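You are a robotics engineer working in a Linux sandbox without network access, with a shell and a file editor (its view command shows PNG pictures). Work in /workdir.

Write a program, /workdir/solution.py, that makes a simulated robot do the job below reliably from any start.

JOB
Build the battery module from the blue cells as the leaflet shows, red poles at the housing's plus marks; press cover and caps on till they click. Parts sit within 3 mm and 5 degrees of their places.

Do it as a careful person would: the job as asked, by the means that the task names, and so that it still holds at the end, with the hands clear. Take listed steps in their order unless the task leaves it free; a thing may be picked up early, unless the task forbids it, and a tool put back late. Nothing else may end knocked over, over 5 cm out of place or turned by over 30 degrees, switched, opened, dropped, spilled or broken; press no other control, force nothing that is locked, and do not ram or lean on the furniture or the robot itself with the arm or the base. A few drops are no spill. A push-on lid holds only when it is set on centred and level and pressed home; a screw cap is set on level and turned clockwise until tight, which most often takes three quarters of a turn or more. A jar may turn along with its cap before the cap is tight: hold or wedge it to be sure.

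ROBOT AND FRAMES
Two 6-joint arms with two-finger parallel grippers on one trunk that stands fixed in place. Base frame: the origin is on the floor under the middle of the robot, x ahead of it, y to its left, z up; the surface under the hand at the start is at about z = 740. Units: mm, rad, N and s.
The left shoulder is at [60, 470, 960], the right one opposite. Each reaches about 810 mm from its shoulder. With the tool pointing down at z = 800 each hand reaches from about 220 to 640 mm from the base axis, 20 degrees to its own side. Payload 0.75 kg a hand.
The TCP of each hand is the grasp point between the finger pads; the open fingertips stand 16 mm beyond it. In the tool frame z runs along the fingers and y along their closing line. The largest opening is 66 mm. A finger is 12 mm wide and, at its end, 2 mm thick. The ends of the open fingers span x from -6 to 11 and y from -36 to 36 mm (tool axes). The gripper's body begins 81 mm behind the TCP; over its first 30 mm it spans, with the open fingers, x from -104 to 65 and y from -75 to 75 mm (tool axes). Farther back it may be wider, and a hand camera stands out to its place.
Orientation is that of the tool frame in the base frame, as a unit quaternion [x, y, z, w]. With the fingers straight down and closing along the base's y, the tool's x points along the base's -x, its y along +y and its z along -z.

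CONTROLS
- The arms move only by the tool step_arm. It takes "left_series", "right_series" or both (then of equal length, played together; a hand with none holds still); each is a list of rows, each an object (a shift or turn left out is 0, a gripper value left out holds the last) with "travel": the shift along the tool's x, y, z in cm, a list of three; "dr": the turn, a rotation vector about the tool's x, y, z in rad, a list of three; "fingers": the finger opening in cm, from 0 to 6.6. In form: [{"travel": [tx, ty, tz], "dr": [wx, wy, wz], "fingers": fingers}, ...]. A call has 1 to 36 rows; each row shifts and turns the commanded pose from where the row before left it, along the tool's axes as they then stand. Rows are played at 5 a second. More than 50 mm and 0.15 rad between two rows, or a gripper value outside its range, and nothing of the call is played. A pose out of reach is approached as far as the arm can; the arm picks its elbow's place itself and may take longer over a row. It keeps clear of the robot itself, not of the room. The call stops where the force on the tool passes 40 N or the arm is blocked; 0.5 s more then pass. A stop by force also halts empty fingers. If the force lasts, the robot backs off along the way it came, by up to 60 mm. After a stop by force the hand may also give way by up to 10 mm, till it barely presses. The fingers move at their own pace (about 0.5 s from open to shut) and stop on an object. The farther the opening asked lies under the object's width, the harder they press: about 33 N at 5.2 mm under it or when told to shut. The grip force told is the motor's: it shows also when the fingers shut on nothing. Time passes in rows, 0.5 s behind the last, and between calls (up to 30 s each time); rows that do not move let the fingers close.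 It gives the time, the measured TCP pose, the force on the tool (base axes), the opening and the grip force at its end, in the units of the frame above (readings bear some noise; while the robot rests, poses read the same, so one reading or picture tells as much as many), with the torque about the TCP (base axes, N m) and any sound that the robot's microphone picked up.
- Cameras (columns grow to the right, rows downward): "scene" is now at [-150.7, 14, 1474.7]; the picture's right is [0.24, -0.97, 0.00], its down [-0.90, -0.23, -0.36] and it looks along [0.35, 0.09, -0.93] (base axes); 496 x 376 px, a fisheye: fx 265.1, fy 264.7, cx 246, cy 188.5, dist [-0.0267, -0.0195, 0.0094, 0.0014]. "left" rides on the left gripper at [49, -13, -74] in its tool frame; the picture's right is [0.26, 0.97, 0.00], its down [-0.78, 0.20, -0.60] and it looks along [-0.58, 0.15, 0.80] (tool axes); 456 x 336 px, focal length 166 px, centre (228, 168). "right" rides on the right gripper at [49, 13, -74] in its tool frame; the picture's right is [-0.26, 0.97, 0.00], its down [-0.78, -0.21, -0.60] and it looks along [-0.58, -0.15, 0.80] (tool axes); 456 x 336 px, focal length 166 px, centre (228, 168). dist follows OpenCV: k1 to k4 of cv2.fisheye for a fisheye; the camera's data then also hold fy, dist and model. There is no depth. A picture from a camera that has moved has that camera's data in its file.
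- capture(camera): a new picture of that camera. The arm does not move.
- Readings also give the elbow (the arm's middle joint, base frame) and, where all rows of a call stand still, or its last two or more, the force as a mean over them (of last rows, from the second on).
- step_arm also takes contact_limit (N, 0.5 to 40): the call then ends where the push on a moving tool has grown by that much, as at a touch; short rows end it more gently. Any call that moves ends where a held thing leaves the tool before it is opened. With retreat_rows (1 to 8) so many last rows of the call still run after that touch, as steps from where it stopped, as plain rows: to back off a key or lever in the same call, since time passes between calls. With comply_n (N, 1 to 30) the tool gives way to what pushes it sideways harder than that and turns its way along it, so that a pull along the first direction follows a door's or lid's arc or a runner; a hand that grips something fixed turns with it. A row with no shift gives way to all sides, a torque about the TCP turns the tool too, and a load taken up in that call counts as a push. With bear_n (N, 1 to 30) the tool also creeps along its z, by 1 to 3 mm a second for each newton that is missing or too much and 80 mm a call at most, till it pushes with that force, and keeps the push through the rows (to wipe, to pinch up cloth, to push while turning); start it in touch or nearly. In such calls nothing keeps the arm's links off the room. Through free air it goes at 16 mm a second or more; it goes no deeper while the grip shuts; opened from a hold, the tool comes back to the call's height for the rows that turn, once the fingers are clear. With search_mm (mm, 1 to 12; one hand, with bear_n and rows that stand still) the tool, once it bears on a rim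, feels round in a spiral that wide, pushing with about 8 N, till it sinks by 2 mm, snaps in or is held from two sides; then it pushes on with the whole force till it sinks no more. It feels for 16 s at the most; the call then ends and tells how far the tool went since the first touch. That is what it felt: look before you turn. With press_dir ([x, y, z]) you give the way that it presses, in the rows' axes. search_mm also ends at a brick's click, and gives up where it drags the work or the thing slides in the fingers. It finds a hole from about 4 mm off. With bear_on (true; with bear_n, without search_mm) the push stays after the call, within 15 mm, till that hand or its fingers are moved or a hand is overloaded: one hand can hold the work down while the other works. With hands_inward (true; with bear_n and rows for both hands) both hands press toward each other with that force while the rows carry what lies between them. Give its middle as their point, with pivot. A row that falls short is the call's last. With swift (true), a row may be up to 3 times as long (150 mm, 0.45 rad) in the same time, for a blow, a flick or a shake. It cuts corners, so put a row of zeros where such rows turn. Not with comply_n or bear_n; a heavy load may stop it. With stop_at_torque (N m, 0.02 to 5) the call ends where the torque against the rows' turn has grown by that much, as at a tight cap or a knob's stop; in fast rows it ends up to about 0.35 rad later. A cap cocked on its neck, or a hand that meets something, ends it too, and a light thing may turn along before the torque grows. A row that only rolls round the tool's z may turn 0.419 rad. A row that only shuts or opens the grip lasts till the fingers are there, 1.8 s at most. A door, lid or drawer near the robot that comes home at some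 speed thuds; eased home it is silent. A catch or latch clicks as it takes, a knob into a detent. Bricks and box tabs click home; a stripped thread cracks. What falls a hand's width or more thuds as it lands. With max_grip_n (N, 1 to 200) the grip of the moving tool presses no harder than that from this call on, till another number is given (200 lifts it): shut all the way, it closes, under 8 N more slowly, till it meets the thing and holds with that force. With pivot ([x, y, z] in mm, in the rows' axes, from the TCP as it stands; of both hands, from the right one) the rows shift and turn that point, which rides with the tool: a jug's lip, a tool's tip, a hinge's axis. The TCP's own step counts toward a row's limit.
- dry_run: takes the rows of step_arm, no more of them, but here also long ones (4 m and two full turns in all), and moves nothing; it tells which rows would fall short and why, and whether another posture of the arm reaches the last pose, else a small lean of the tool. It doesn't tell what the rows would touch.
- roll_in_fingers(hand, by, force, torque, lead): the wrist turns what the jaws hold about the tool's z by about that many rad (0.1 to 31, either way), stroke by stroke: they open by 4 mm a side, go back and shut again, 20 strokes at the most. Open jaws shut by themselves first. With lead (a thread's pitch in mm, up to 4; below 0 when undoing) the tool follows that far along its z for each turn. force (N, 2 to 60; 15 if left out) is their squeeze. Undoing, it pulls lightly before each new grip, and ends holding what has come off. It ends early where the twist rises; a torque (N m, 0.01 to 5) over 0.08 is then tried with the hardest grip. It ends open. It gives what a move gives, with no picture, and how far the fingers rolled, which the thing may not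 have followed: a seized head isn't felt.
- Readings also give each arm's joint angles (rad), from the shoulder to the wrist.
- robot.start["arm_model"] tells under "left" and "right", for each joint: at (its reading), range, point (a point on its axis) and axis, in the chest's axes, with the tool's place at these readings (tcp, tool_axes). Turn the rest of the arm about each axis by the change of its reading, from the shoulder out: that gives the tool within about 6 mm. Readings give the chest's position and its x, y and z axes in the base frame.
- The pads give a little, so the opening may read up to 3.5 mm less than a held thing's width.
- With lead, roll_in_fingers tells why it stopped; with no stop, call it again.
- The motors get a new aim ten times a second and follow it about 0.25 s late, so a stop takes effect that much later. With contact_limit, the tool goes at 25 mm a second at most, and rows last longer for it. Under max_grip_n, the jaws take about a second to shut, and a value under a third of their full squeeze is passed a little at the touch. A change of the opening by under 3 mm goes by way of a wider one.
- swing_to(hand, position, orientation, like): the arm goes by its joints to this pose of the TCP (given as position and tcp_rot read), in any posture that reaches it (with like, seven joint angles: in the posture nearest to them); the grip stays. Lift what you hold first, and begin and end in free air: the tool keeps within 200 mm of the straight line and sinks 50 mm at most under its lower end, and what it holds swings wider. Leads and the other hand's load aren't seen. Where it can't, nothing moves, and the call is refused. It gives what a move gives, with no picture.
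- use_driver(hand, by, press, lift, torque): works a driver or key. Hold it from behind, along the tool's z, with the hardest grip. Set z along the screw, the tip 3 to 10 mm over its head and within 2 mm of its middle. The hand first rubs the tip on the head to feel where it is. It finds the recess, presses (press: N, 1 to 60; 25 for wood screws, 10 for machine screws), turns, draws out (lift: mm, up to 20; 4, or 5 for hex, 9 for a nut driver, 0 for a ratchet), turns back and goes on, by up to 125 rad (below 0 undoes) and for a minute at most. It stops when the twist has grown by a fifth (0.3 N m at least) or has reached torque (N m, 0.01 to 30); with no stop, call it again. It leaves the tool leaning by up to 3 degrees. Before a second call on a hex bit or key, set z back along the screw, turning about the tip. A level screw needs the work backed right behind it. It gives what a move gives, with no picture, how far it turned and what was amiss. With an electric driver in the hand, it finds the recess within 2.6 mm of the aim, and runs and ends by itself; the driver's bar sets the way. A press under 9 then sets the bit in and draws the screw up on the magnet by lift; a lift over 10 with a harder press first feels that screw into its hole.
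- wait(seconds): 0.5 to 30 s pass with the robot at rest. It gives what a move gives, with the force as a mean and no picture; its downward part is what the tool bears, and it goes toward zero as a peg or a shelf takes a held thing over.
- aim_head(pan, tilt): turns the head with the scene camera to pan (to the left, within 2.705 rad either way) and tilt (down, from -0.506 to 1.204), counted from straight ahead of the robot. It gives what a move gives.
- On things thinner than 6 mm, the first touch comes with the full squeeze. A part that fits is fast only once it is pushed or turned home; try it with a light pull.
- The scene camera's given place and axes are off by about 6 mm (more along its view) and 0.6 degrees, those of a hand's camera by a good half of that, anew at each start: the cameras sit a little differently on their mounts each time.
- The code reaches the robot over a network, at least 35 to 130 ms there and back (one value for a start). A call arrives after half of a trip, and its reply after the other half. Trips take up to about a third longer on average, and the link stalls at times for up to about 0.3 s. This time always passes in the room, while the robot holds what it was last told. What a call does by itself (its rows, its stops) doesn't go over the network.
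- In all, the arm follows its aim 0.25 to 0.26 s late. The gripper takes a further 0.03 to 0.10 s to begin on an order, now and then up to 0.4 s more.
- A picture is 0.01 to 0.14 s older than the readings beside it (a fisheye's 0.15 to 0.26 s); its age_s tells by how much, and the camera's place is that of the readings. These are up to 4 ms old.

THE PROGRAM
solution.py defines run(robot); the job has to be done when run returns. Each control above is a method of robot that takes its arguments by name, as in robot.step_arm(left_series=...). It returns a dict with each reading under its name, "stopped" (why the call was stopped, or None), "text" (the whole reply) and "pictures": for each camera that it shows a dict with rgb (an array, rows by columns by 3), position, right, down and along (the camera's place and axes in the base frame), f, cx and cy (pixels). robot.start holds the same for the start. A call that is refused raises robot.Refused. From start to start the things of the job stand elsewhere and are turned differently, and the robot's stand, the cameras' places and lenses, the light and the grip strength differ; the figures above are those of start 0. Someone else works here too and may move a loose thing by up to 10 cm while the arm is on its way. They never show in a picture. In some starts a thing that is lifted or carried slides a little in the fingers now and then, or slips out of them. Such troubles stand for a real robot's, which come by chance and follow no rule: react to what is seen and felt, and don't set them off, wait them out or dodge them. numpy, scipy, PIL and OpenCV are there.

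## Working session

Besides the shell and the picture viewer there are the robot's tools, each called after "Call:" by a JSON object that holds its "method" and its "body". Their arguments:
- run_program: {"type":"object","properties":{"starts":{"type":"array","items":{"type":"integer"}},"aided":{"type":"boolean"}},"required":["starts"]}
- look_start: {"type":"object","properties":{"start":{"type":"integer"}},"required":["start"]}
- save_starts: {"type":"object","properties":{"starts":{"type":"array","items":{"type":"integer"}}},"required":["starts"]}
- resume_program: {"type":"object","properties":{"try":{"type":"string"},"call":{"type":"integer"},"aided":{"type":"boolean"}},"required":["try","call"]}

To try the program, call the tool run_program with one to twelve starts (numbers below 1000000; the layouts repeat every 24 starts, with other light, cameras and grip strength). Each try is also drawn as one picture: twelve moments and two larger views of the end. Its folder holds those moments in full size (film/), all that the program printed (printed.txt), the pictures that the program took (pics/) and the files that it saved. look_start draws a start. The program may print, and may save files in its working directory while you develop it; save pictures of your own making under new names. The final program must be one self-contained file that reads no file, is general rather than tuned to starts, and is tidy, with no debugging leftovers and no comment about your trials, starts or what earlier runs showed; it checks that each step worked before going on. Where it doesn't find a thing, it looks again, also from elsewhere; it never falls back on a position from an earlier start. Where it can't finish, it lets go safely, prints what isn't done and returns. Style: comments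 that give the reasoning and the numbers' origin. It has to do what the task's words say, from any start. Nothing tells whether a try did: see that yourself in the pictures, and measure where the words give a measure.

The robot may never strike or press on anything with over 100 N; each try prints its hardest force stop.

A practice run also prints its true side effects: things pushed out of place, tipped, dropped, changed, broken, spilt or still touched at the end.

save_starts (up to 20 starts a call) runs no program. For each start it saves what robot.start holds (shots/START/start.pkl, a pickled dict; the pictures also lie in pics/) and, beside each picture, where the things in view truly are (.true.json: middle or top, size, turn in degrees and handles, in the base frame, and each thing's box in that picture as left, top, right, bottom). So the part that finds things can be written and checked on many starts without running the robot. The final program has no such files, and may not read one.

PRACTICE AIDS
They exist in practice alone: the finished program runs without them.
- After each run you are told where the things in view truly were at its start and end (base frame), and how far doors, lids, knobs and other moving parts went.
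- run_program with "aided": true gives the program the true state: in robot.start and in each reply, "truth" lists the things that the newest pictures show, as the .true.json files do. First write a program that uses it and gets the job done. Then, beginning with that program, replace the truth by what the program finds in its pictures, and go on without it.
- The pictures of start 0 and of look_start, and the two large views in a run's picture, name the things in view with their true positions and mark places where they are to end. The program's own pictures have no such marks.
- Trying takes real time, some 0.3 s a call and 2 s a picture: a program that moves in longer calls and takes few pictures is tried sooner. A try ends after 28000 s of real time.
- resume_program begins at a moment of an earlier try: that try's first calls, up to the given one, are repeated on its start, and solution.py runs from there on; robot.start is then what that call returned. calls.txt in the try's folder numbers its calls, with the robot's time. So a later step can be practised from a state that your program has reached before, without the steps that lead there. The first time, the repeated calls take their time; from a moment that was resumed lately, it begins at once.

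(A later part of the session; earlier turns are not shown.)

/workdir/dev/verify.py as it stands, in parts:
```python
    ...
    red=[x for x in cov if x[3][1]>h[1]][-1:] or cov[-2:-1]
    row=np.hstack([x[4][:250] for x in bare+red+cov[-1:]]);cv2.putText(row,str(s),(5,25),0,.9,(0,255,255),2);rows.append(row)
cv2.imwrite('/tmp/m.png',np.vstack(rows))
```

Call:
{"method": "run_program", "body": {"starts": [324,325,326,327,328,329,330,331,332,333,334,335]}}

```text
start 324: the program ran to its end; ended at 978 s after 387 calls; force stops 0; side effects: none; picture: runs/039_start324/film.png
truly, at the start (base frame, mm): blue cell middle [371.0, 114.0, 794.0], turned -159.0 degrees; blue cell middle [321.0, 264.0, 794.0], turned -73.0 degrees; blue cell middle [414.0, 292.0, 797.0], turned 103.0 degrees; blue cell middle [535.0, 170.0, 797.0], turned -90.0 degrees; blue cell middle [535.0, 255.0, 797.0], turned 90.0 degrees; blue cell middle [528.0, 303.0, 797.0], turned -82.0 degrees; busbar carrier middle [541.0, -327.0, 761.0], turned 90.0 degrees; copper strap middle [401.0, -463.0, 745.0], turned 134.0 degrees; copper strap middle [633.0, -224.0, 745.0], turned -100.0 degrees; copper strap middle [608.0, -163.0, 745.0], turned -6.0 degrees; copper strap middle [504.0, -329.0, 745.0], turned -54.0 degrees; copper strap middle [457.0, -512.0, 745.0], turned -133.0 degrees; silver strap middle [367.0, 40.0, 745.0], turned -171.0 degrees; silver strap middle [374.0, -91.0, 745.0], turned -66.0 degrees; busbar cover middle [388.0, -302.0, 748.0], turned -107.0 degrees; red pole cap middle [397.0, -6.0, 750.0], turned -85.0 degrees
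truly, at the end (base frame, mm): blue cell middle [486.0, 25.0, 801.0], turned -90.0 degrees; blue cell middle [485.0, -95.0, 801.0], turned -90.0 degrees; blue cell middle [485.0, -35.0, 801.0], turned -90.0 degrees; blue cell middle [485.0, -125.0, 801.0], turned 90.0 degrees; blue cell middle [485.0, -5.0, 801.0], turned 90.0 degrees; blue cell middle [485.0, -65.0, 801.0], turned 90.0 degrees; busbar carrier middle [484.0, -51.0, 849.0], turned -90.0 degrees; busbar cover middle [484.0, -51.0, 852.0], turned 90.0 degrees; black pole cap middle [468.0, -156.0, 857.0], turned 106.0 degrees; mica strip middle [340.0, 665.0, 751.0], turned -89.0 degrees; mica strip middle [425.0, 665.0, 751.0], turned -90.0 degrees; end block middle [340.0, 840.0, 756.0], turned -90.0 degrees
Setback: the black cap is not where it was
The module is built.

start 325: the program ran to its end; ended at 924 s after 374 calls; force stops 0; side effects: none; picture: runs/039_start325/film.png
truly, at the start (base frame, mm): blue cell middle [342.0, 115.0, 759.0], turned -175.0 degrees; blue cell middle [316.0, 249.0, 791.0], turned 134.0 degrees; blue cell middle [460.0, 333.0, 797.0], turned -19.0 degrees; blue cell middle [540.0, 146.0, 783.0], turned -120.0 degrees; blue cell middle [535.0, 305.0, 797.0], turned 90.0 degrees; blue cell middle [535.0, 390.0, 797.0], turned -90.0 degrees; busbar carrier middle [566.0, -319.0, 761.0], turned -87.0 degrees; copper strap middle [372.0, 120.0, 745.0], turned -177.0 degrees; copper strap middle [393.0, -311.0, 745.0], turned -34.0 degrees; copper strap middle [326.0, -463.0, 745.0], turned -177.0 degrees; copper strap middle [340.0, 25.0, 745.0], turned 55.0 degrees; copper strap middle [406.0, -409.0, 745.0], turned -20.0 degrees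; silver strap middle [396.0, -245.0, 745.0], turned 80.0 degrees; silver strap middle [323.0, -201.0, 745.0], turned -128.0 degrees; busbar cover middle [483.0, -252.0, 748.0], turned -89.0 degrees; red pole cap middle [576.0, 42.0, 750.0], turned 5.0 degrees
truly, at the end (base frame, mm): blue cell middle [484.0, -16.0, 801.0], turned 90.0 degrees; blue cell middle [485.0, 75.0, 801.0], turned -90.0 degrees; blue cell middle [485.0, 45.0, 801.0], turned 90.0 degrees; blue cell middle [485.0, -76.0, 801.0], turned 90.0 degrees; blue cell middle [485.0, -45.0, 801.0], turned -90.0 degrees; blue cell middle [485.0, 14.0, 801.0], turned -90.0 degrees; busbar carrier middle [484.0, 0.0, 849.0], turned -90.0 degrees; silver strap middle [469.0, 90.0, 850.0], turned 90.0 degrees; busbar cover middle [484.0, 0.0, 852.0], turned -90.0 degrees; red pole cap middle [468.0, 105.0, 857.0], turned -25.0 degrees; mica strip middle [340.0, 715.0, 751.0], turned -89.0 degrees; mica strip middle [425.0, 715.0, 751.0], turned -90.0 degrees
Setback: the fingers don't get down to the cell
Setback: the copper strap is not where it was
The module is built.

start 326: the program ran to its end; ended at 782 s after 323 calls; force stops 0; side effects: none; picture: runs/039_start326/film.png
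truly, at the start (base frame, mm): blue cell middle [345.0, 220.0, 797.0], turned -90.0 degrees; blue cell middle [415.0, 269.0, 797.0], turned -21.0 degrees; blue cell middle [416.0, 376.0, 797.0], turned -118.0 degrees; blue cell middle [540.0, 141.0, 791.0], turned 167.0 degrees; blue cell middle [487.0, 262.0, 797.0], turned 75.0 degrees; blue cell middle [619.0, 255.0, 791.0], turned 155.0 degrees; busbar carrier middle [424.0, -445.0, 749.0], turned 5.0 degrees; copper strap middle [313.0, 13.0, 745.0], turned 7.0 degrees; copper strap middle [299.0, -245.0, 745.0], turned -177.0 degrees; copper strap middle [686.0, -308.0, 745.0], turned -65.0 degrees; copper strap middle [277.0, -187.0, 745.0], turned -32.0 degrees; copper strap middle [350.0, -47.0, 745.0], turned -97.0 degrees; silver strap middle [271.0, 91.0, 745.0], turned 93.0 degrees; silver strap middle [556.0, -104.0, 745.0], turned 7.0 degrees; busbar cover middle [476.0, -245.0, 748.0], turned -16.0 degrees; red pole cap middle [335.0, -159.0, 750.0], turned 131.0 degrees
truly, at the end (base frame, mm): blue cell middle [435.0, -46.0, 801.0], turned -90.0 degrees; blue cell middle [434.0, -15.0, 801.0], turned 90.0 degrees; blue cell middle [435.0, 15.0, 801.0], turned -89.0 degrees; blue cell middle [435.0, 45.0, 801.0], turned 90.0 degrees; blue cell middle [435.0, 75.0, 801.0], turned -90.0 degrees; blue cell middle [435.0, -75.0, 801.0], turned 90.0 degrees; busbar carrier middle [434.0, -1.0, 849.0], turned -90.0 degrees; copper strap middle [451.0, 59.0, 850.0], turned -90.0 degrees; silver strap middle [418.0, 89.0, 850.0], turned 90.0 degrees; busbar cover middle [434.0, -1.0, 852.0], turned 91.0 degrees; red pole cap middle [418.0, 104.0, 857.0], turned 89.0 degrees; black pole cap middle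 [419.0, -106.0, 857.0], turned 57.0 degrees; mica strip middle [290.0, 715.0, 751.0], turned -89.0 degrees; mica strip middle [375.0, 715.0, 751.0], turned -90.0 degrees; mica strip middle [460.0, 715.0, 751.0], turned -89.0 degrees
Setback: the copper strap does not sit in its place
The module is built.

start 327: the program ran to its end; ended at 851 s after 360 calls; force stops 0; side effects: none; picture: runs/039_start327/film.png
truly, at the start (base frame, mm): blue cell middle [390.0, 263.0, 797.0], turned -128.0 degrees; blue cell middle [245.0, 408.0, 753.0], turned -167.0 degrees; blue cell middle [403.0, 418.0, 797.0], turned -26.0 degrees; blue cell middle [485.0, 320.0, 797.0], turned -90.0 degrees; blue cell middle [526.0, 461.0, 797.0], turned 98.0 degrees; blue cell middle [629.0, 477.0, 791.0], turned -19.0 degrees; busbar carrier middle [527.0, -200.0, 761.0], turned -90.0 degrees; copper strap middle [444.0, -108.0, 745.0], turned -153.0 degrees; copper strap middle [386.0, -185.0, 745.0], turned 78.0 degrees; copper strap middle [322.0, 25.0, 745.0], turned -171.0 degrees; copper strap middle [539.0, 42.0, 745.0], turned 138.0 degrees; copper strap middle [251.0, 27.0, 745.0], turned 103.0 degrees; silver strap middle [316.0, 128.0, 745.0], turned 119.0 degrees; silver strap middle [296.0, -37.0, 745.0], turned -104.0 degrees; busbar cover middle [333.0, -321.0, 748.0], turned -56.0 degrees; red pole cap middle [591.0, 211.0, 750.0], turned -162.0 degrees
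truly, at the end (base frame, mm): blue cell middle [435.0, 85.0, 801.0], turned 91.0 degrees; blue cell middle [436.0, 25.0, 801.0], turned 90.0 degrees; blue cell middle [435.0, 115.0, 801.0], turned -90.0 degrees; blue cell middle [435.0, 145.0, 801.0], turned 91.0 degrees; blue cell middle [435.0, 175.0, 801.0], turned -90.0 degrees; blue cell middle [435.0, 55.0, 801.0], turned -90.0 degrees; busbar carrier middle [435.0, 101.0, 849.0], turned -90.0 degrees; silver strap middle [420.0, 11.0, 850.0], turned -90.0 degrees; busbar cover middle [435.0, 101.0, 852.0], turned -90.0 degrees; black pole cap middle [420.0, -4.0, 857.0], turned 30.0 degrees; mica strip middle [290.0, 815.0, 751.0], turned -89.0 degrees; mica strip middle [375.0, 815.0, 751.0], turned -89.0 degrees
Setback: the fingers shut to 0.0 mm, not on the copper strap
Setback: the copper strap is not where it was
The module is built.

start 328: the program ran to its end; ended at 886 s after 367 calls; force stops 0; side effects: none; picture: runs/039_start328/film.png
truly, at the start (base frame, mm): blue cell middle [298.0, 98.0, 791.0], turned -171.0 degrees; blue cell middle [252.0, 287.0, 791.0], turned -155.0 degrees; blue cell middle [258.0, 465.0, 791.0], turned -12.0 degrees; blue cell middle [468.0, 205.0, 783.0], turned -91.0 degrees; blue cell middle [485.0, 355.0, 797.0], turned 90.0 degrees; blue cell middle [485.0, 440.0, 797.0], turned -90.0 degrees; busbar carrier middle [502.0, -215.0, 758.0], turned -93.0 degrees; copper strap middle [352.0, -203.0, 745.0], turned 115.0 degrees; copper strap middle [394.0, -428.0, 745.0], turned -111.0 degrees; copper strap middle [252.0, -300.0, 745.0], turned 15.0 degrees; copper strap middle [271.0, -114.0, 745.0], turned 135.0 degrees;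 copper strap middle [543.0, -43.0, 745.0], turned 161.0 degrees; silver strap middle [552.0, 110.0, 745.0], turned -163.0 degrees; busbar cover middle [425.0, -240.0, 748.0], turned -90.0 degrees; black pole cap middle [309.0, -19.0, 750.0], turned -67.0 degrees; module housing middle [435.0, 49.0, 793.0], turned -90.0 degrees
truly, at the end (base frame, mm): blue cell middle [435.0, 124.0, 801.0], turned -89.0 degrees; blue cell middle [434.0, 65.0, 801.0], turned -90.0 degrees; blue cell middle [435.0, 34.0, 801.0], turned 90.0 degrees; blue cell middle [435.0, -25.0, 801.0], turned 90.0 degrees; blue cell middle [435.0, 4.0, 801.0], turned -90.0 degrees; blue cell middle [435.0, 94.0, 801.0], turned 90.0 degrees; busbar carrier middle [435.0, 50.0, 849.0], turned -90.0 degrees; silver strap middle [419.0, 140.0, 850.0], turned -88.0 degrees; busbar cover middle [435.0, 50.0, 852.0], turned -90.0 degrees; red pole cap middle [418.0, 154.0, 857.0], turned 135.0 degrees; mica strip middle [290.0, 765.0, 751.0], turned -89.0 degrees; mica strip middle [375.0, 765.0, 751.0], turned -89.0 degrees
Setback: the fingers shut to 0.0 mm, not on the copper strap
Setback: the copper strap is not where it was
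Setback: the cell doesn't sit in the hand as it should
The module is built.

start 329: the program ran to its end; ended at 903 s after 380 calls; force stops 0; side effects: none; picture: runs/039_start329/film.png
truly, at the start (base frame, mm): blue cell middle [305.0, 122.0, 791.0], turned 131.0 degrees; blue cell middle [320.0, 228.0, 791.0], turned -43.0 degrees; blue cell middle [365.0, 430.0, 753.0], turned -106.0 degrees; blue cell middle [535.0, 170.0, 797.0], turned -90.0 degrees; blue cell middle [535.0, 255.0, 797.0], turned 90.0 degrees; blue cell middle [646.0, 349.0, 753.0], turned -145.0 degrees; busbar carrier middle [577.0, -350.0, 761.0], turned -90.0 degrees; copper strap middle [371.0, 21.0, 745.0], turned 88.0 degrees; copper strap middle [301.0, -390.0, 745.0], turned 157.0 degrees; copper strap middle [375.0, -277.0, 745.0], turned 151.0 degrees; copper strap middle [359.0, -170.0, 745.0], turned -134.0 degrees; copper strap middle [405.0, -402.0, 745.0], turned -54.0 degrees; silver strap middle [372.0, -345.0, 745.0], turned -147.0 degrees; busbar cover middle [483.0, -347.0, 748.0], turned -86.0 degrees; red pole cap middle [311.0, -213.0, 750.0], turned 108.0 degrees; black pole cap middle [329.0, -96.0, 750.0], turned 119.0 degrees
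truly, at the end (base frame, mm): blue cell middle [486.0, -65.0, 801.0], turned 91.0 degrees; blue cell middle [486.0, -95.0, 801.0], turned -90.0 degrees; blue cell middle [485.0, -35.0, 801.0], turned -90.0 degrees; blue cell middle [486.0, 25.0, 801.0], turned -90.0 degrees; blue cell middle [486.0, -6.0, 801.0], turned 90.0 degrees; blue cell middle [486.0, -125.0, 801.0], turned 90.0 degrees; busbar carrier middle [485.0, -50.0, 849.0], turned -90.0 degrees; copper strap middle [470.0, -21.0, 850.0], turned 88.0 degrees; copper strap middle [501.0, 9.0, 850.0], turned 90.0 degrees; copper strap middle [470.0, -81.0, 850.0], turned -90.0 degrees; busbar cover middle [485.0, -50.0, 852.0], turned -90.0 degrees; red pole cap middle [469.0, 55.0, 857.0], turned 58.0 degrees; black pole cap middle [469.0, -155.0, 857.0], turned 127.0 degrees; mica strip middle [340.0, 665.0, 751.0], turned -89.0 degrees; mica strip middle [425.0, 665.0, 751.0], turned -89.0 degrees; end block middle [340.0, 840.0, 756.0], turned -90.0 degrees
Setback: the copper strap does not sit in its place
Setback: the copper strap is not where it was
The module is built.

start 330: the program ran to its end; ended at 997 s after 402 calls; force stops 0; side effects: none; picture: runs/039_start330/film.png
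truly, at the start (base frame, mm): blue cell middle [475.0, 213.0, 797.0], turned -142.0 degrees; blue cell middle [395.0, 255.0, 797.0], turned -90.0 degrees; blue cell middle [298.0, 270.0, 753.0], turned 126.0 degrees; blue cell middle [577.0, 206.0, 797.0], turned 60.0 degrees; blue cell middle [479.0, 297.0, 797.0], turned -71.0 degrees; blue cell middle [659.0, 300.0, 791.0], turned -166.0 degrees; busbar carrier middle [607.0, -336.0, 761.0], turned 86.0 degrees; copper strap middle [612.0, -37.0, 745.0], turned 91.0 degrees; copper strap middle [445.0, -220.0, 745.0], turned -177.0 degrees; copper strap middle [370.0, -14.0, 745.0], turned 41.0 degrees; copper strap middle [376.0, 86.0, 745.0], turned 82.0 degrees; copper strap middle [511.0, -222.0, 745.0], turned 23.0 degrees; silver strap middle [314.0, -25.0, 745.0], turned 89.0 degrees; busbar cover middle [466.0, -341.0, 748.0], turned -90.0 degrees; red pole cap middle [601.0, -130.0, 750.0], turned -30.0 degrees; black pole cap middle [315.0, 211.0, 750.0], turned 138.0 degrees
truly, at the end (base frame, mm): blue cell middle [485.0, 25.0, 801.0], turned -90.0 degrees; blue cell middle [485.0, -35.0, 801.0], turned -90.0 degrees; blue cell middle [486.0, -125.0, 801.0], turned 90.0 degrees; blue cell middle [485.0, -5.0, 801.0], turned 90.0 degrees; blue cell middle [485.0, -65.0, 801.0], turned 90.0 degrees; blue cell middle [485.0, -94.0, 801.0], turned -90.0 degrees; busbar carrier middle [485.0, -50.0, 849.0], turned -90.0 degrees; copper strap middle [468.0, -20.0, 850.0], turned 92.0 degrees; copper strap middle [502.0, -49.0, 850.0], turned 88.0 degrees; copper strap middle [500.0, 11.0, 850.0], turned 89.0 degrees; silver strap middle [468.0, 40.0, 850.0], turned 92.0 degrees; busbar cover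 middle [485.0, -50.0, 852.0], turned -89.0 degrees; mica strip middle [340.0, 665.0, 751.0], turned -89.0 degrees; mica strip middle [425.0, 665.0, 751.0], turned -89.0 degrees; end block middle [340.0, 840.0, 756.0], turned -90.0 degrees
Setback: stopped in row 7 (left hand): the held thing left the tool; the commanded pose is now the measured one
Setback: the cell lies otherwise than was thought
Setback: the copper strap does not sit in its place
Setback: the copper strap is not where it was
Setback: the fingers don't get down to the copper strap
Setback: the copper strap lies otherwise than was thought
The module is built.

start 331: the program ran to its end; ended at 980 s after 397 calls; force stops 0; side effects: none; picture: runs/039_start331/film.png
truly, at the start (base frame, mm): blue cell middle [313.0, 264.0, 791.0], turned 8.0 degrees; blue cell middle [395.0, 255.0, 797.0], turned -90.0 degrees; blue cell middle [476.0, 490.0, 791.0], turned 12.0 degrees; blue cell middle [535.0, 170.0, 797.0], turned -90.0 degrees; blue cell middle [535.0, 255.0, 797.0], turned 90.0 degrees; blue cell middle [666.0, 440.0, 791.0], turned -1.0 degrees; busbar carrier middle [380.0, -494.0, 750.0], turned 1.0 degrees; copper strap middle [572.0, -76.0, 745.0], turned 74.0 degrees; copper strap middle [510.0, -205.0, 745.0], turned 20.0 degrees; copper strap middle [330.0, -457.0, 746.0], turned -130.0 degrees; copper strap middle [314.0, -361.0, 745.0], turned -120.0 degrees; copper strap middle [424.0, -311.0, 745.0], turned 134.0 degrees; silver strap middle [342.0, -264.0, 745.0], turned -103.0 degrees; silver strap middle [343.0, 0.0, 745.0], turned -143.0 degrees; busbar cover middle [507.0, -325.0, 748.0], turned -89.0 degrees; red pole cap middle [345.0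, 84.0, 750.0], turned -25.0 degrees
truly, at the end (base frame, mm): blue cell middle [485.0, -65.0, 801.0], turned 90.0 degrees; blue cell middle [485.0, -35.0, 801.0], turned -90.0 degrees; blue cell middle [486.0, -95.0, 801.0], turned -90.0 degrees; blue cell middle [486.0, 26.0, 801.0], turned -90.0 degrees; blue cell middle [486.0, -5.0, 801.0], turned 90.0 degrees; blue cell middle [486.0, -124.0, 801.0], turned 90.0 degrees; busbar carrier middle [486.0, -49.0, 849.0], turned -89.0 degrees; copper strap middle [503.0, 11.0, 850.0], turned -90.0 degrees; silver strap middle [470.0, 41.0, 850.0], turned -89.0 degrees; busbar cover middle [486.0, -49.0, 852.0], turned -90.0 degrees; red pole cap middle [469.0, 56.0, 857.0], turned -8.0 degrees; black pole cap middle [471.0, -154.0, 857.0], turned 150.0 degrees; mica strip middle [340.0, 665.0, 751.0], turned -89.0 degrees; mica strip middle [425.0, 665.0, 751.0], turned -89.0 degrees; end block middle [340.0, 840.0, 756.0], turned -90.0 degrees
Setback: stopped in row 8 (right hand): the held thing left the tool; the commanded pose is now the measured one
Setback: the carrier lies otherwise than was thought
Setback: the copper strap does not sit in its place
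Setback: the copper strap does not sit in its place
The module is built.

start 332: the program ran to its end; ended at 829 s after 350 calls; force stops 0; side effects: none; picture: runs/039_start332/film.png
truly, at the start (base frame, mm): blue cell middle [345.0, 320.0, 797.0], turned -90.0 degrees; blue cell middle [268.0, 438.0, 791.0], turned -178.0 degrees; blue cell middle [341.0, 581.0, 791.0], turned -139.0 degrees; blue cell middle [587.0, 297.0, 753.0], turned 168.0 degrees; blue cell middle [594.0, 388.0, 791.0], turned 89.0 degrees; blue cell middle [522.0, 593.0, 791.0], turned -96.0 degrees; busbar carrier middle [361.0, -351.0, 749.0], turned -3.0 degrees; copper strap middle [482.0, -72.0, 745.0], turned 18.0 degrees; copper strap middle [261.0, -165.0, 745.0], turned 178.0 degrees; copper strap middle [507.0, -235.0, 745.0], turned 135.0 degrees; copper strap middle [272.0, -17.0, 745.0], turned -142.0 degrees; copper strap middle [339.0, 185.0, 745.0], turned 121.0 degrees; silver strap middle [534.0, 45.0, 745.0], turned -158.0 degrees; silver strap middle [268.0, 201.0, 745.0], turned 161.0 degrees; busbar cover middle [372.0, -207.0, 748.0], turned -72.0 degrees; red pole cap middle [324.0, -76.0, 750.0], turned 123.0 degrees
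truly, at the end (base frame, mm): blue cell middle [436.0, 145.0, 801.0], turned 90.0 degrees; blue cell middle [436.0, 85.0, 801.0], turned 90.0 degrees; blue cell middle [436.0, 56.0, 801.0], turned -90.0 degrees; blue cell middle [435.0, 25.0, 801.0], turned 90.0 degrees; blue cell middle [436.0, 175.0, 801.0], turned -90.0 degrees; blue cell middle [435.0, 115.0, 801.0], turned -90.0 degrees; busbar carrier middle [435.0, 101.0, 849.0], turned -91.0 degrees; silver strap middle [419.0, 11.0, 850.0], turned -92.0 degrees; busbar cover middle [435.0, 101.0, 852.0], turned -91.0 degrees; red pole cap middle [421.0, 206.0, 857.0], turned 54.0 degrees; black pole cap middle [418.0, -4.0, 857.0], turned -13.0 degrees; mica strip middle [290.0, 815.0, 751.0], turned -89.0 degrees; mica strip middle [375.0, 815.0, 751.0], turned -89.0 degrees
The module is built.

start 333: the program ran to its end; ended at 967 s after 399 calls; force stops 0; side effects: none; picture: runs/039_start333/film.png
truly, at the start (base frame, mm): blue cell middle [320.0, 390.0, 791.0], turned 89.0 degrees; blue cell middle [395.0, 455.0, 797.0], turned -90.0 degrees; blue cell middle [311.0, 515.0, 791.0], turned 26.0 degrees; blue cell middle [586.0, 261.0, 791.0], turned -115.0 degrees; blue cell middle [518.0, 407.0, 797.0], turned -105.0 degrees; blue cell middle [535.0, 540.0, 797.0], turned -90.0 degrees; busbar carrier middle [372.0, -236.0, 749.0], turned 76.0 degrees; copper strap middle [556.0, -120.0, 745.0], turned 110.0 degrees; copper strap middle [314.0, -239.0, 745.0], turned -135.0 degrees; copper strap middle [429.0, -266.0, 745.0], turned 36.0 degrees; copper strap middle [364.0, 191.0, 745.0], turned 15.0 degrees; copper strap middle [322.0, 148.0, 745.0], turned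 -169.0 degrees; silver strap middle [579.0, 106.0, 745.0], turned 93.0 degrees; silver strap middle [663.0, -132.0, 745.0], turned 98.0 degrees; busbar cover middle [481.0, -144.0, 748.0], turned -89.0 degrees; red pole cap middle [387.0, -7.0, 750.0], turned -67.0 degrees
truly, at the end (base frame, mm): blue cell middle [485.0, 225.0, 801.0], turned -90.0 degrees; blue cell middle [486.0, 165.0, 801.0], turned -90.0 degrees; blue cell middle [486.0, 135.0, 801.0], turned 91.0 degrees; blue cell middle [486.0, 75.0, 801.0], turned 90.0 degrees; blue cell middle [486.0, 195.0, 801.0], turned 90.0 degrees; blue cell middle [486.0, 105.0, 801.0], turned -90.0 degrees; busbar carrier middle [486.0, 150.0, 849.0], turned -90.0 degrees; silver strap middle [470.0, 60.0, 850.0], turned 90.0 degrees; busbar cover middle [486.0, 150.0, 852.0], turned 90.0 degrees; red pole cap middle [470.0, 256.0, 857.0], turned -122.0 degrees; black pole cap middle [470.0, 46.0, 857.0], turned 135.0 degrees
The module is built.

start 334: the program ran to its end; ended at 916 s after 394 calls; force stops 0; side effects: none; picture: runs/039_start334/film.png
truly, at the start (base frame, mm): blue cell middle [468.0, 111.0, 793.0], turned 130.0 degrees; blue cell middle [301.0, 187.0, 791.0], turned -88.0 degrees; blue cell middle [274.0, 293.0, 753.0], turned 7.0 degrees; blue cell middle [569.0, 112.0, 794.0], turned -10.0 degrees; blue cell middle [566.0, 200.0, 797.0], turned -90.0 degrees; blue cell middle [535.0, 340.0, 797.0], turned -90.0 degrees; busbar carrier middle [312.0, -345.0, 749.0], turned -82.0 degrees; copper strap middle [403.0, -501.0, 745.0], turned -69.0 degrees; copper strap middle [544.0, -310.0, 745.0], turned -59.0 degrees; copper strap middle [363.0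, -79.0, 745.0], turned -83.0 degrees; copper strap middle [347.0, -5.0, 745.0], turned 29.0 degrees; silver strap middle [331.0, -152.0, 745.0], turned -33.0 degrees; silver strap middle [384.0, -350.0, 745.0], turned -81.0 degrees; busbar cover middle [467.0, -300.0, 748.0], turned -82.0 degrees; red pole cap middle [412.0, -8.0, 750.0], turned 28.0 degrees; black pole cap middle [299.0, -56.0, 750.0], turned 56.0 degrees
truly, at the end (base frame, mm): blue cell middle [486.0, -6.0, 801.0], turned 90.0 degrees; blue cell middle [486.0, 25.0, 801.0], turned -90.0 degrees; blue cell middle [485.0, -125.0, 801.0], turned 90.0 degrees; blue cell middle [485.0, -65.0, 801.0], turned 90.0 degrees; blue cell middle [485.0, -95.0, 801.0], turned -90.0 degrees; blue cell middle [486.0, -36.0, 801.0], turned -90.0 degrees; busbar carrier middle [486.0, -50.0, 849.0], turned -90.0 degrees; silver strap middle [470.0, 40.0, 850.0], turned -89.0 degrees; busbar cover middle [486.0, -50.0, 852.0], turned -90.0 degrees; red pole cap middle [470.0, 55.0, 857.0], turned -53.0 degrees; black pole cap middle [470.0, -155.0, 857.0], turned -20.0 degrees; mica strip middle [340.0, 665.0, 751.0], turned -89.0 degrees; mica strip middle [425.0, 665.0, 751.0], turned -90.0 degrees; end block middle [340.0, 840.0, 756.0], turned -90.0 degrees
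Setback: the fingers don't get down to the cell
Setback: the fingers don't get down to the cell
The module is built.

start 335: the program ran to its end; ended at 1128 s after 437 calls; force stops 0; side effects: none; picture: runs/039_start335/film.png
truly, at the start (base frame, mm): blue cell middle [449.0, 298.0, 797.0], turned 40.0 degrees; blue cell middle [454.0, 382.0, 797.0], turned 154.0 degrees; blue cell middle [420.0, 500.0, 791.0], turned -82.0 degrees; blue cell middle [593.0, 179.0, 791.0], turned -21.0 degrees; blue cell middle [635.0, 299.0, 791.0], turned 88.0 degrees; blue cell middle [755.0, 309.0, 791.0], turned 109.0 degrees; busbar carrier middle [335.0, -109.0, 756.0], turned -90.0 degrees; copper strap middle [317.0, -332.0, 745.0], turned -31.0 degrees; copper strap middle [374.0, -264.0, 745.0], turned -22.0 degrees; copper strap middle [358.0, -408.0, 745.0], turned 52.0 degrees; copper strap middle [360.0, -111.0, 745.0], turned 92.0 degrees; copper strap middle [602.0, -2.0, 745.0], turned 117.0 degrees; silver strap middle [589.0, -108.0, 745.0], turned 177.0 degrees; silver strap middle [361.0, 97.0, 745.0], turned -38.0 degrees; busbar cover middle [475.0, -192.0, 748.0], turned -87.0 degrees; red pole cap middle [406.0, -183.0, 750.0], turned 109.0 degrees
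truly, at the end (base frame, mm): blue cell middle [486.0, 125.0, 801.0], turned -90.0 degrees; blue cell middle [486.0, 64.0, 801.0], turned -90.0 degrees; blue cell middle [486.0, 4.0, 801.0], turned -90.0 degrees; blue cell middle [486.0, 34.0, 801.0], turned 90.0 degrees; blue cell middle [486.0, 94.0, 801.0], turned 90.0 degrees; blue cell middle [486.0, -25.0, 801.0], turned 90.0 degrees; busbar carrier middle [485.0, 49.0, 849.0], turned -90.0 degrees; silver strap middle [470.0, 140.0, 850.0], turned -92.0 degrees; busbar cover middle [485.0, 49.0, 852.0], turned -90.0 degrees; red pole cap middle [470.0, 154.0, 857.0], turned 61.0 degrees; mica strip middle [340.0, 765.0, 751.0], turned -89.0 degrees; mica strip middle [425.0, 765.0, 751.0], turned -89.0 degrees
Setback: the fingers don't get down to the copper strap
Setback: the copper strap is not where it was
The module is built.
```

```bash
cd /workdir && cp dev/cand_039.py dev/good_039.py; python3 dev/verify.py 039 0,6 && cp /tmp/m.png /tmp/v1.png; python3 dev/verify.py 039 6,12 && cp /tmp/m.png /tmp/v2.png
```

```text
Traceback (most recent call last):
  File "/workdir/dev/verify.py", line 29, in <module>
    cv2.imwrite('/tmp/m.png',np.vstack(rows))
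                             ~~~~~~~~~^^^^^^
ValueError: all the input array dimensions except for the concatenation axis must match exactly, but along dimension 1, the array at index 0 has size 1368 and the array at index 1 has size 1824
```

View /tmp/v1.png

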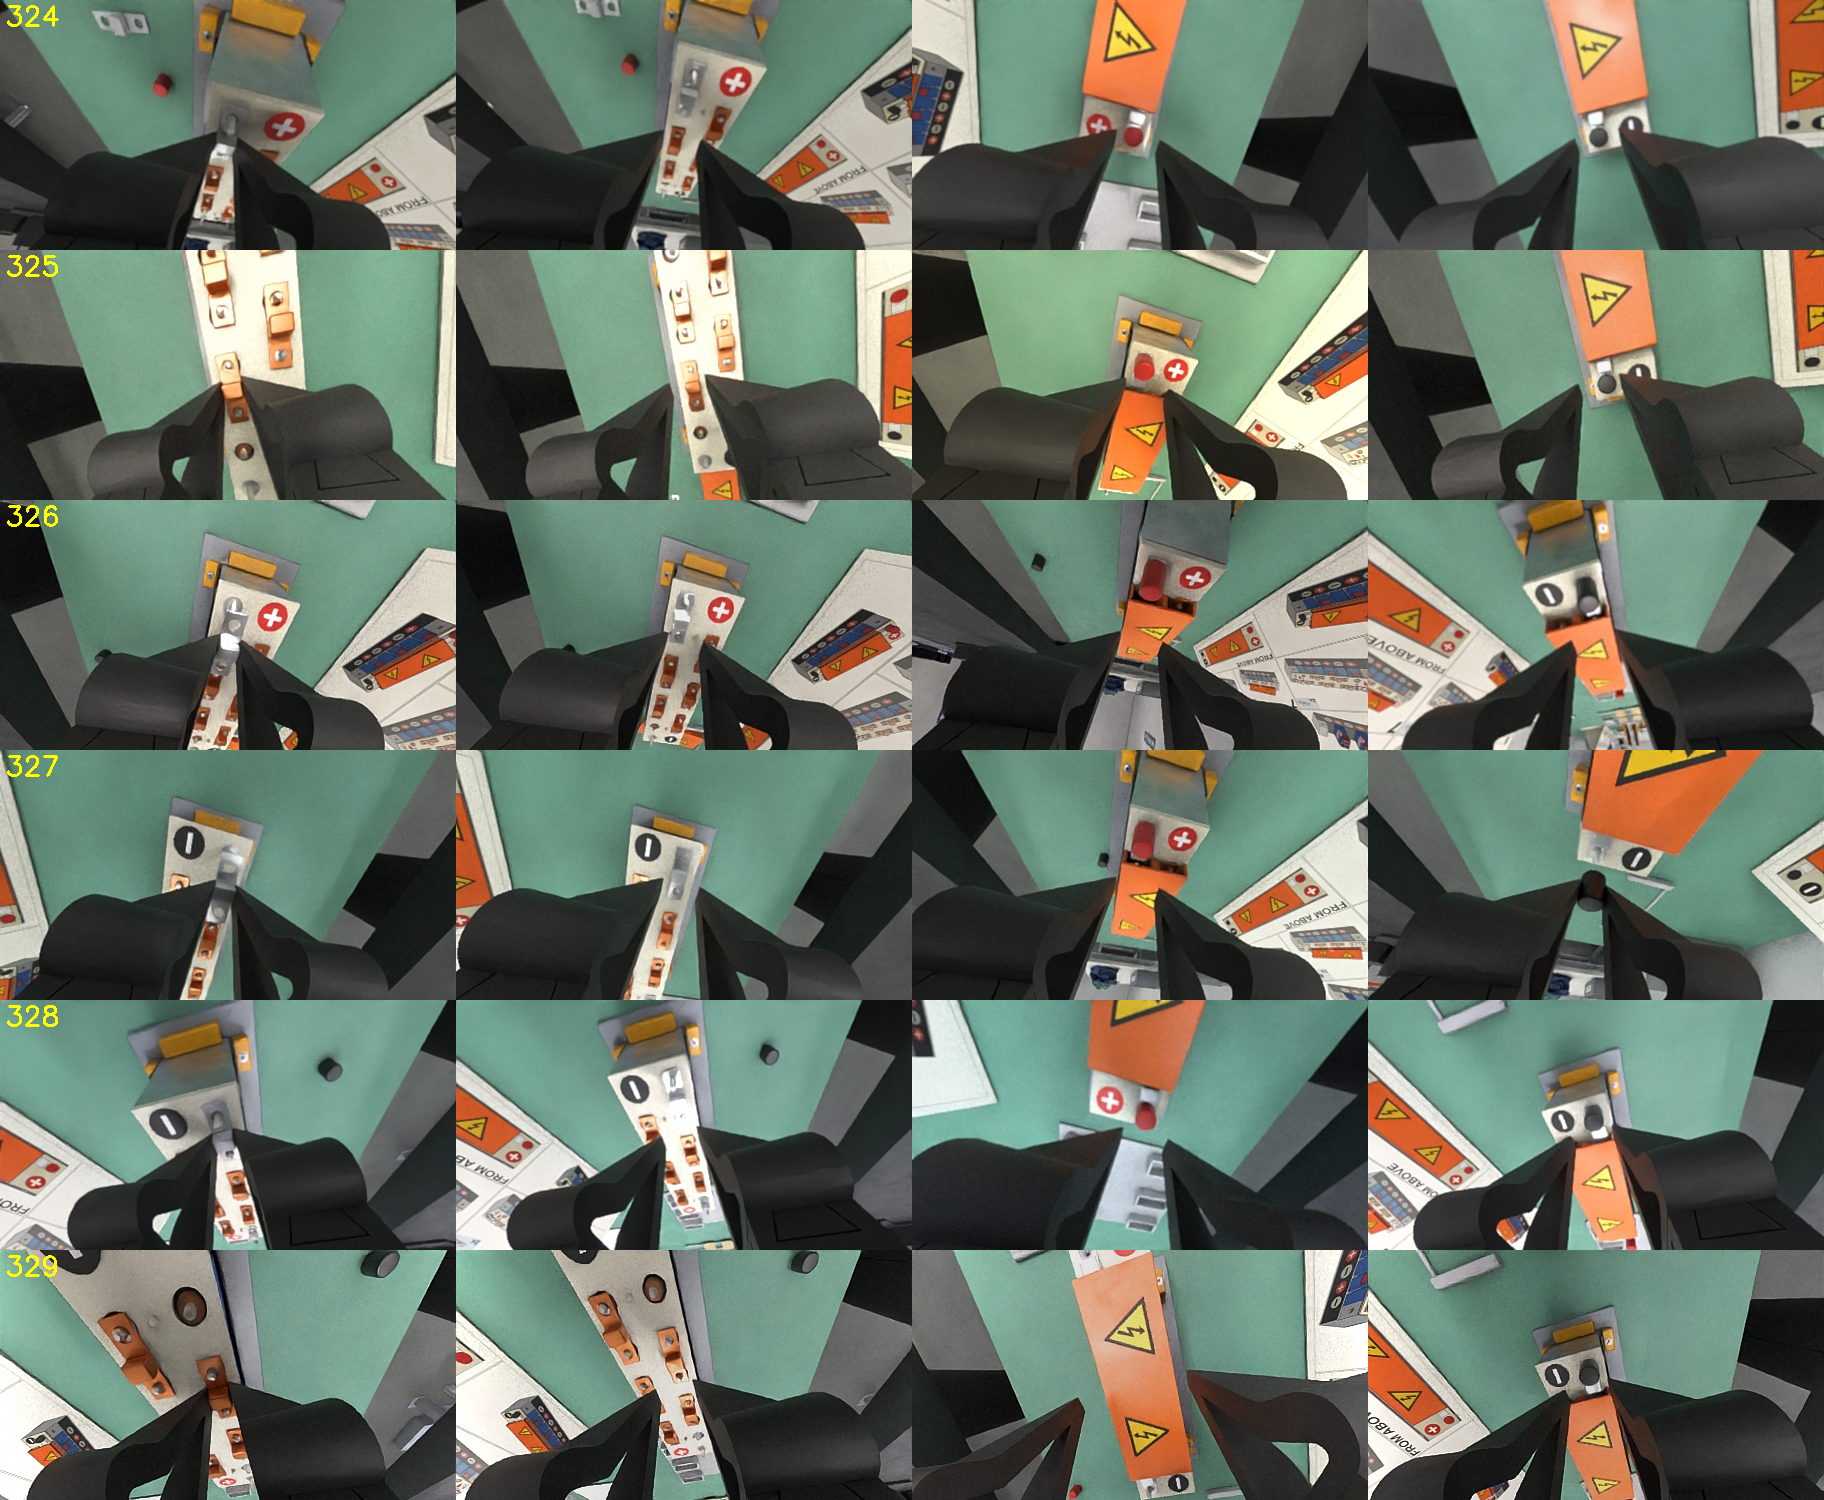

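View /tmp/v2.png

```text
The path /tmp/v2.png does not exist. Please provide a valid path.
```

```bash
cd /workdir && sed -i 's|row=np.hstack(\[x\[4\]\[:250\] for x in bare+red+cov\[-1:\]\]);|row=np.hstack([x[4][:250] for x in bare+red+cov[-1:]]);row=np.pad(row,((0,0),(0,1824-row.shape[1]),(0,0)));|' dev/verify.py && python3 dev/verify.py 039 6,12 && cp /tmp/m.png /tmp/v2.png
```

```text
(no output)
```

View /tmp/v2.png

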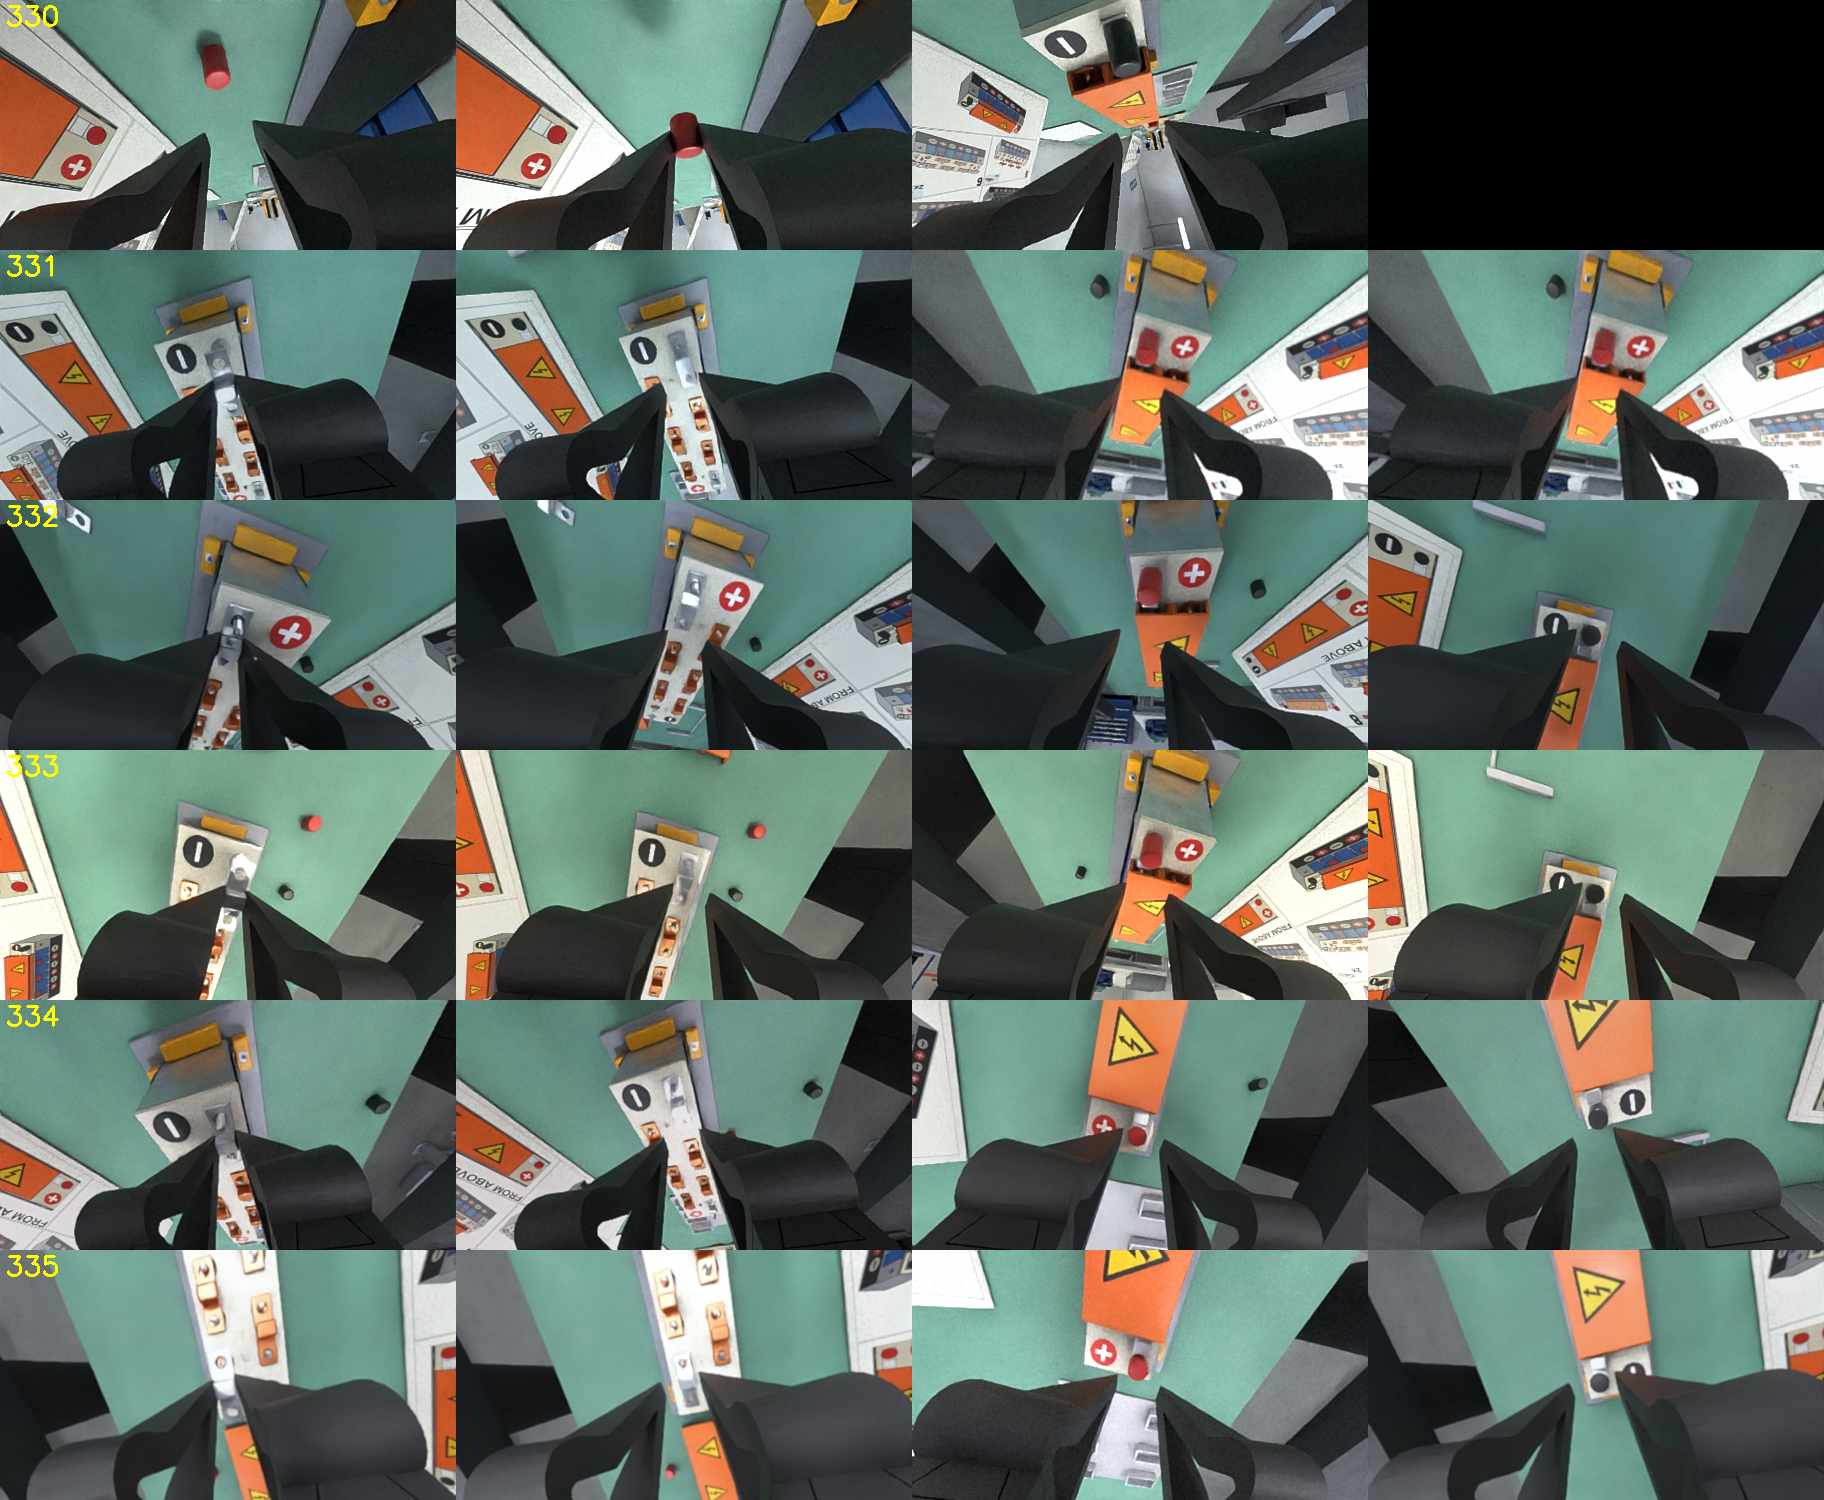

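```bash
cd /workdir && python3 -c "
import cv2,numpy as np,glob,os
fs=sorted(glob.glob('runs/039_start330/pics/*.png'),key=lambda f:int(os.path.basename(f).split('_')[0]))
fs=[f for f in fs if 'scene' not in f][-40:]
ims=[]
for f in fs:
    im=cv2.resize(cv2.imread(f)[:260,60:400],None,fx=.7,fy=.7,interpolation=cv2.INTER_AREA);cv2.putText(im,os.path.basename(f)[:5],(3,15),0,.5,(0,255,255),1);ims.append(im)
cv2.imwrite('/tmp/m.png',np.vstack([np.hstack(ims[i:i+8]) for i in range(0,40,8)]))"
```

```text
(no output)
```

View /tmp/m.png

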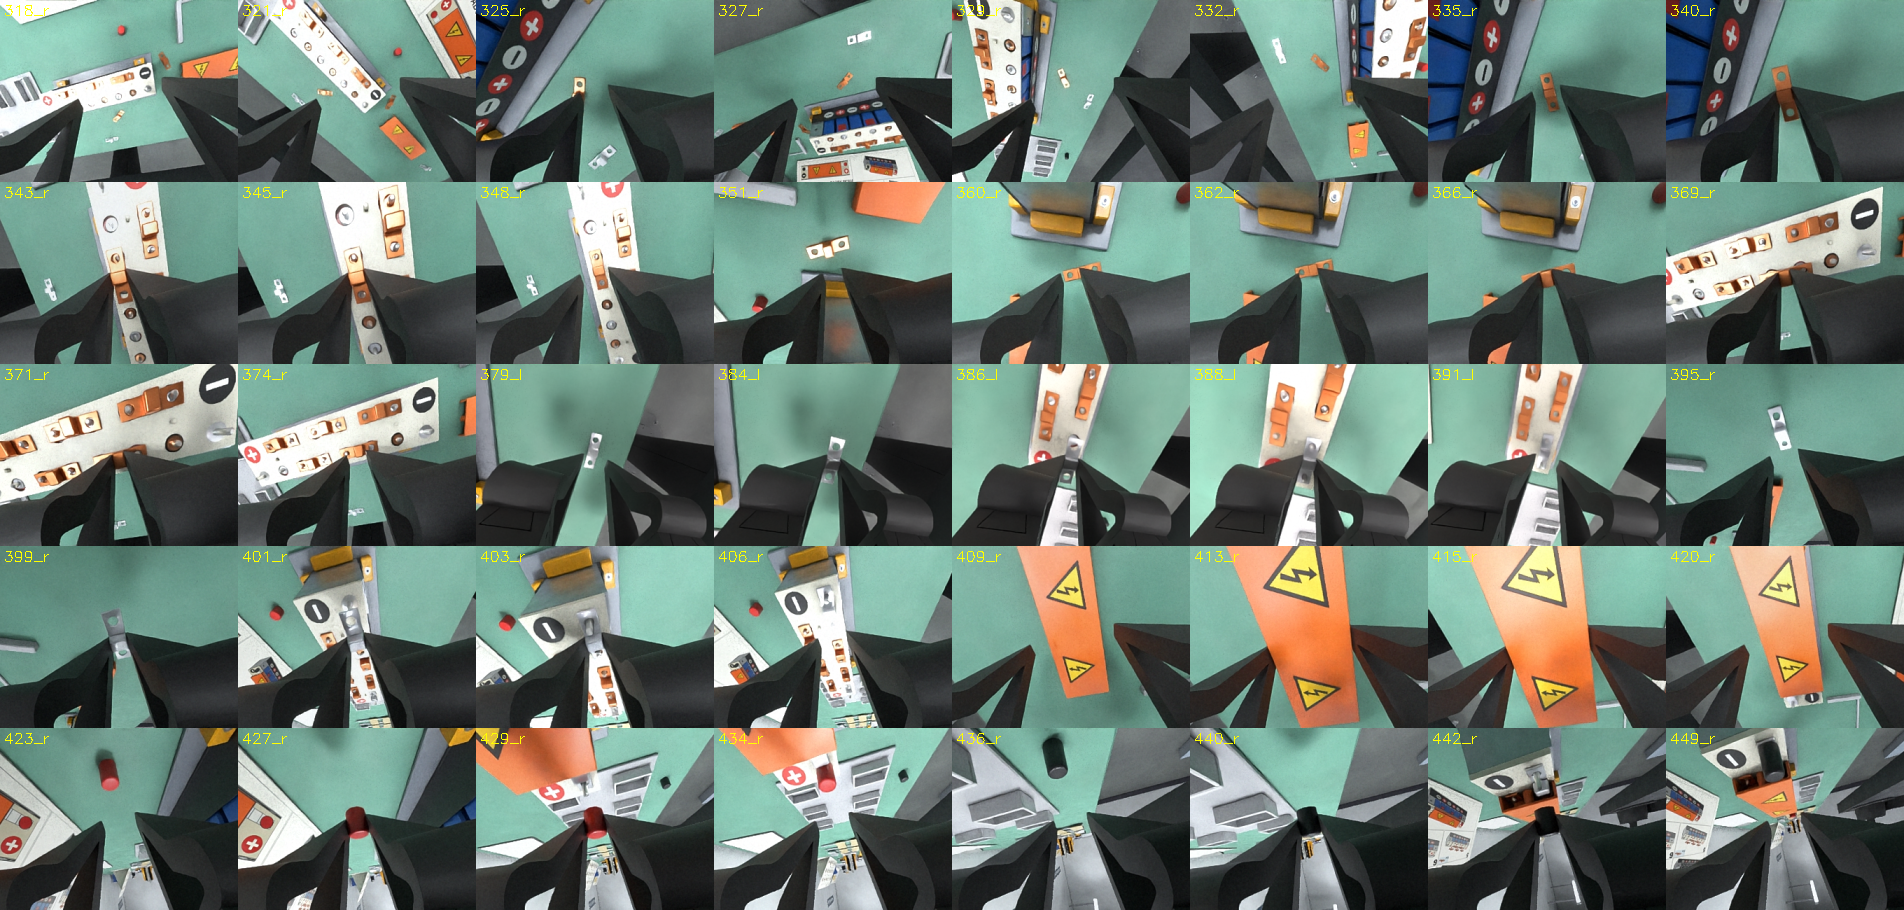

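```bash
cd /workdir; cmp solution.py dev/good_039.py
```

```text
(no output)
```

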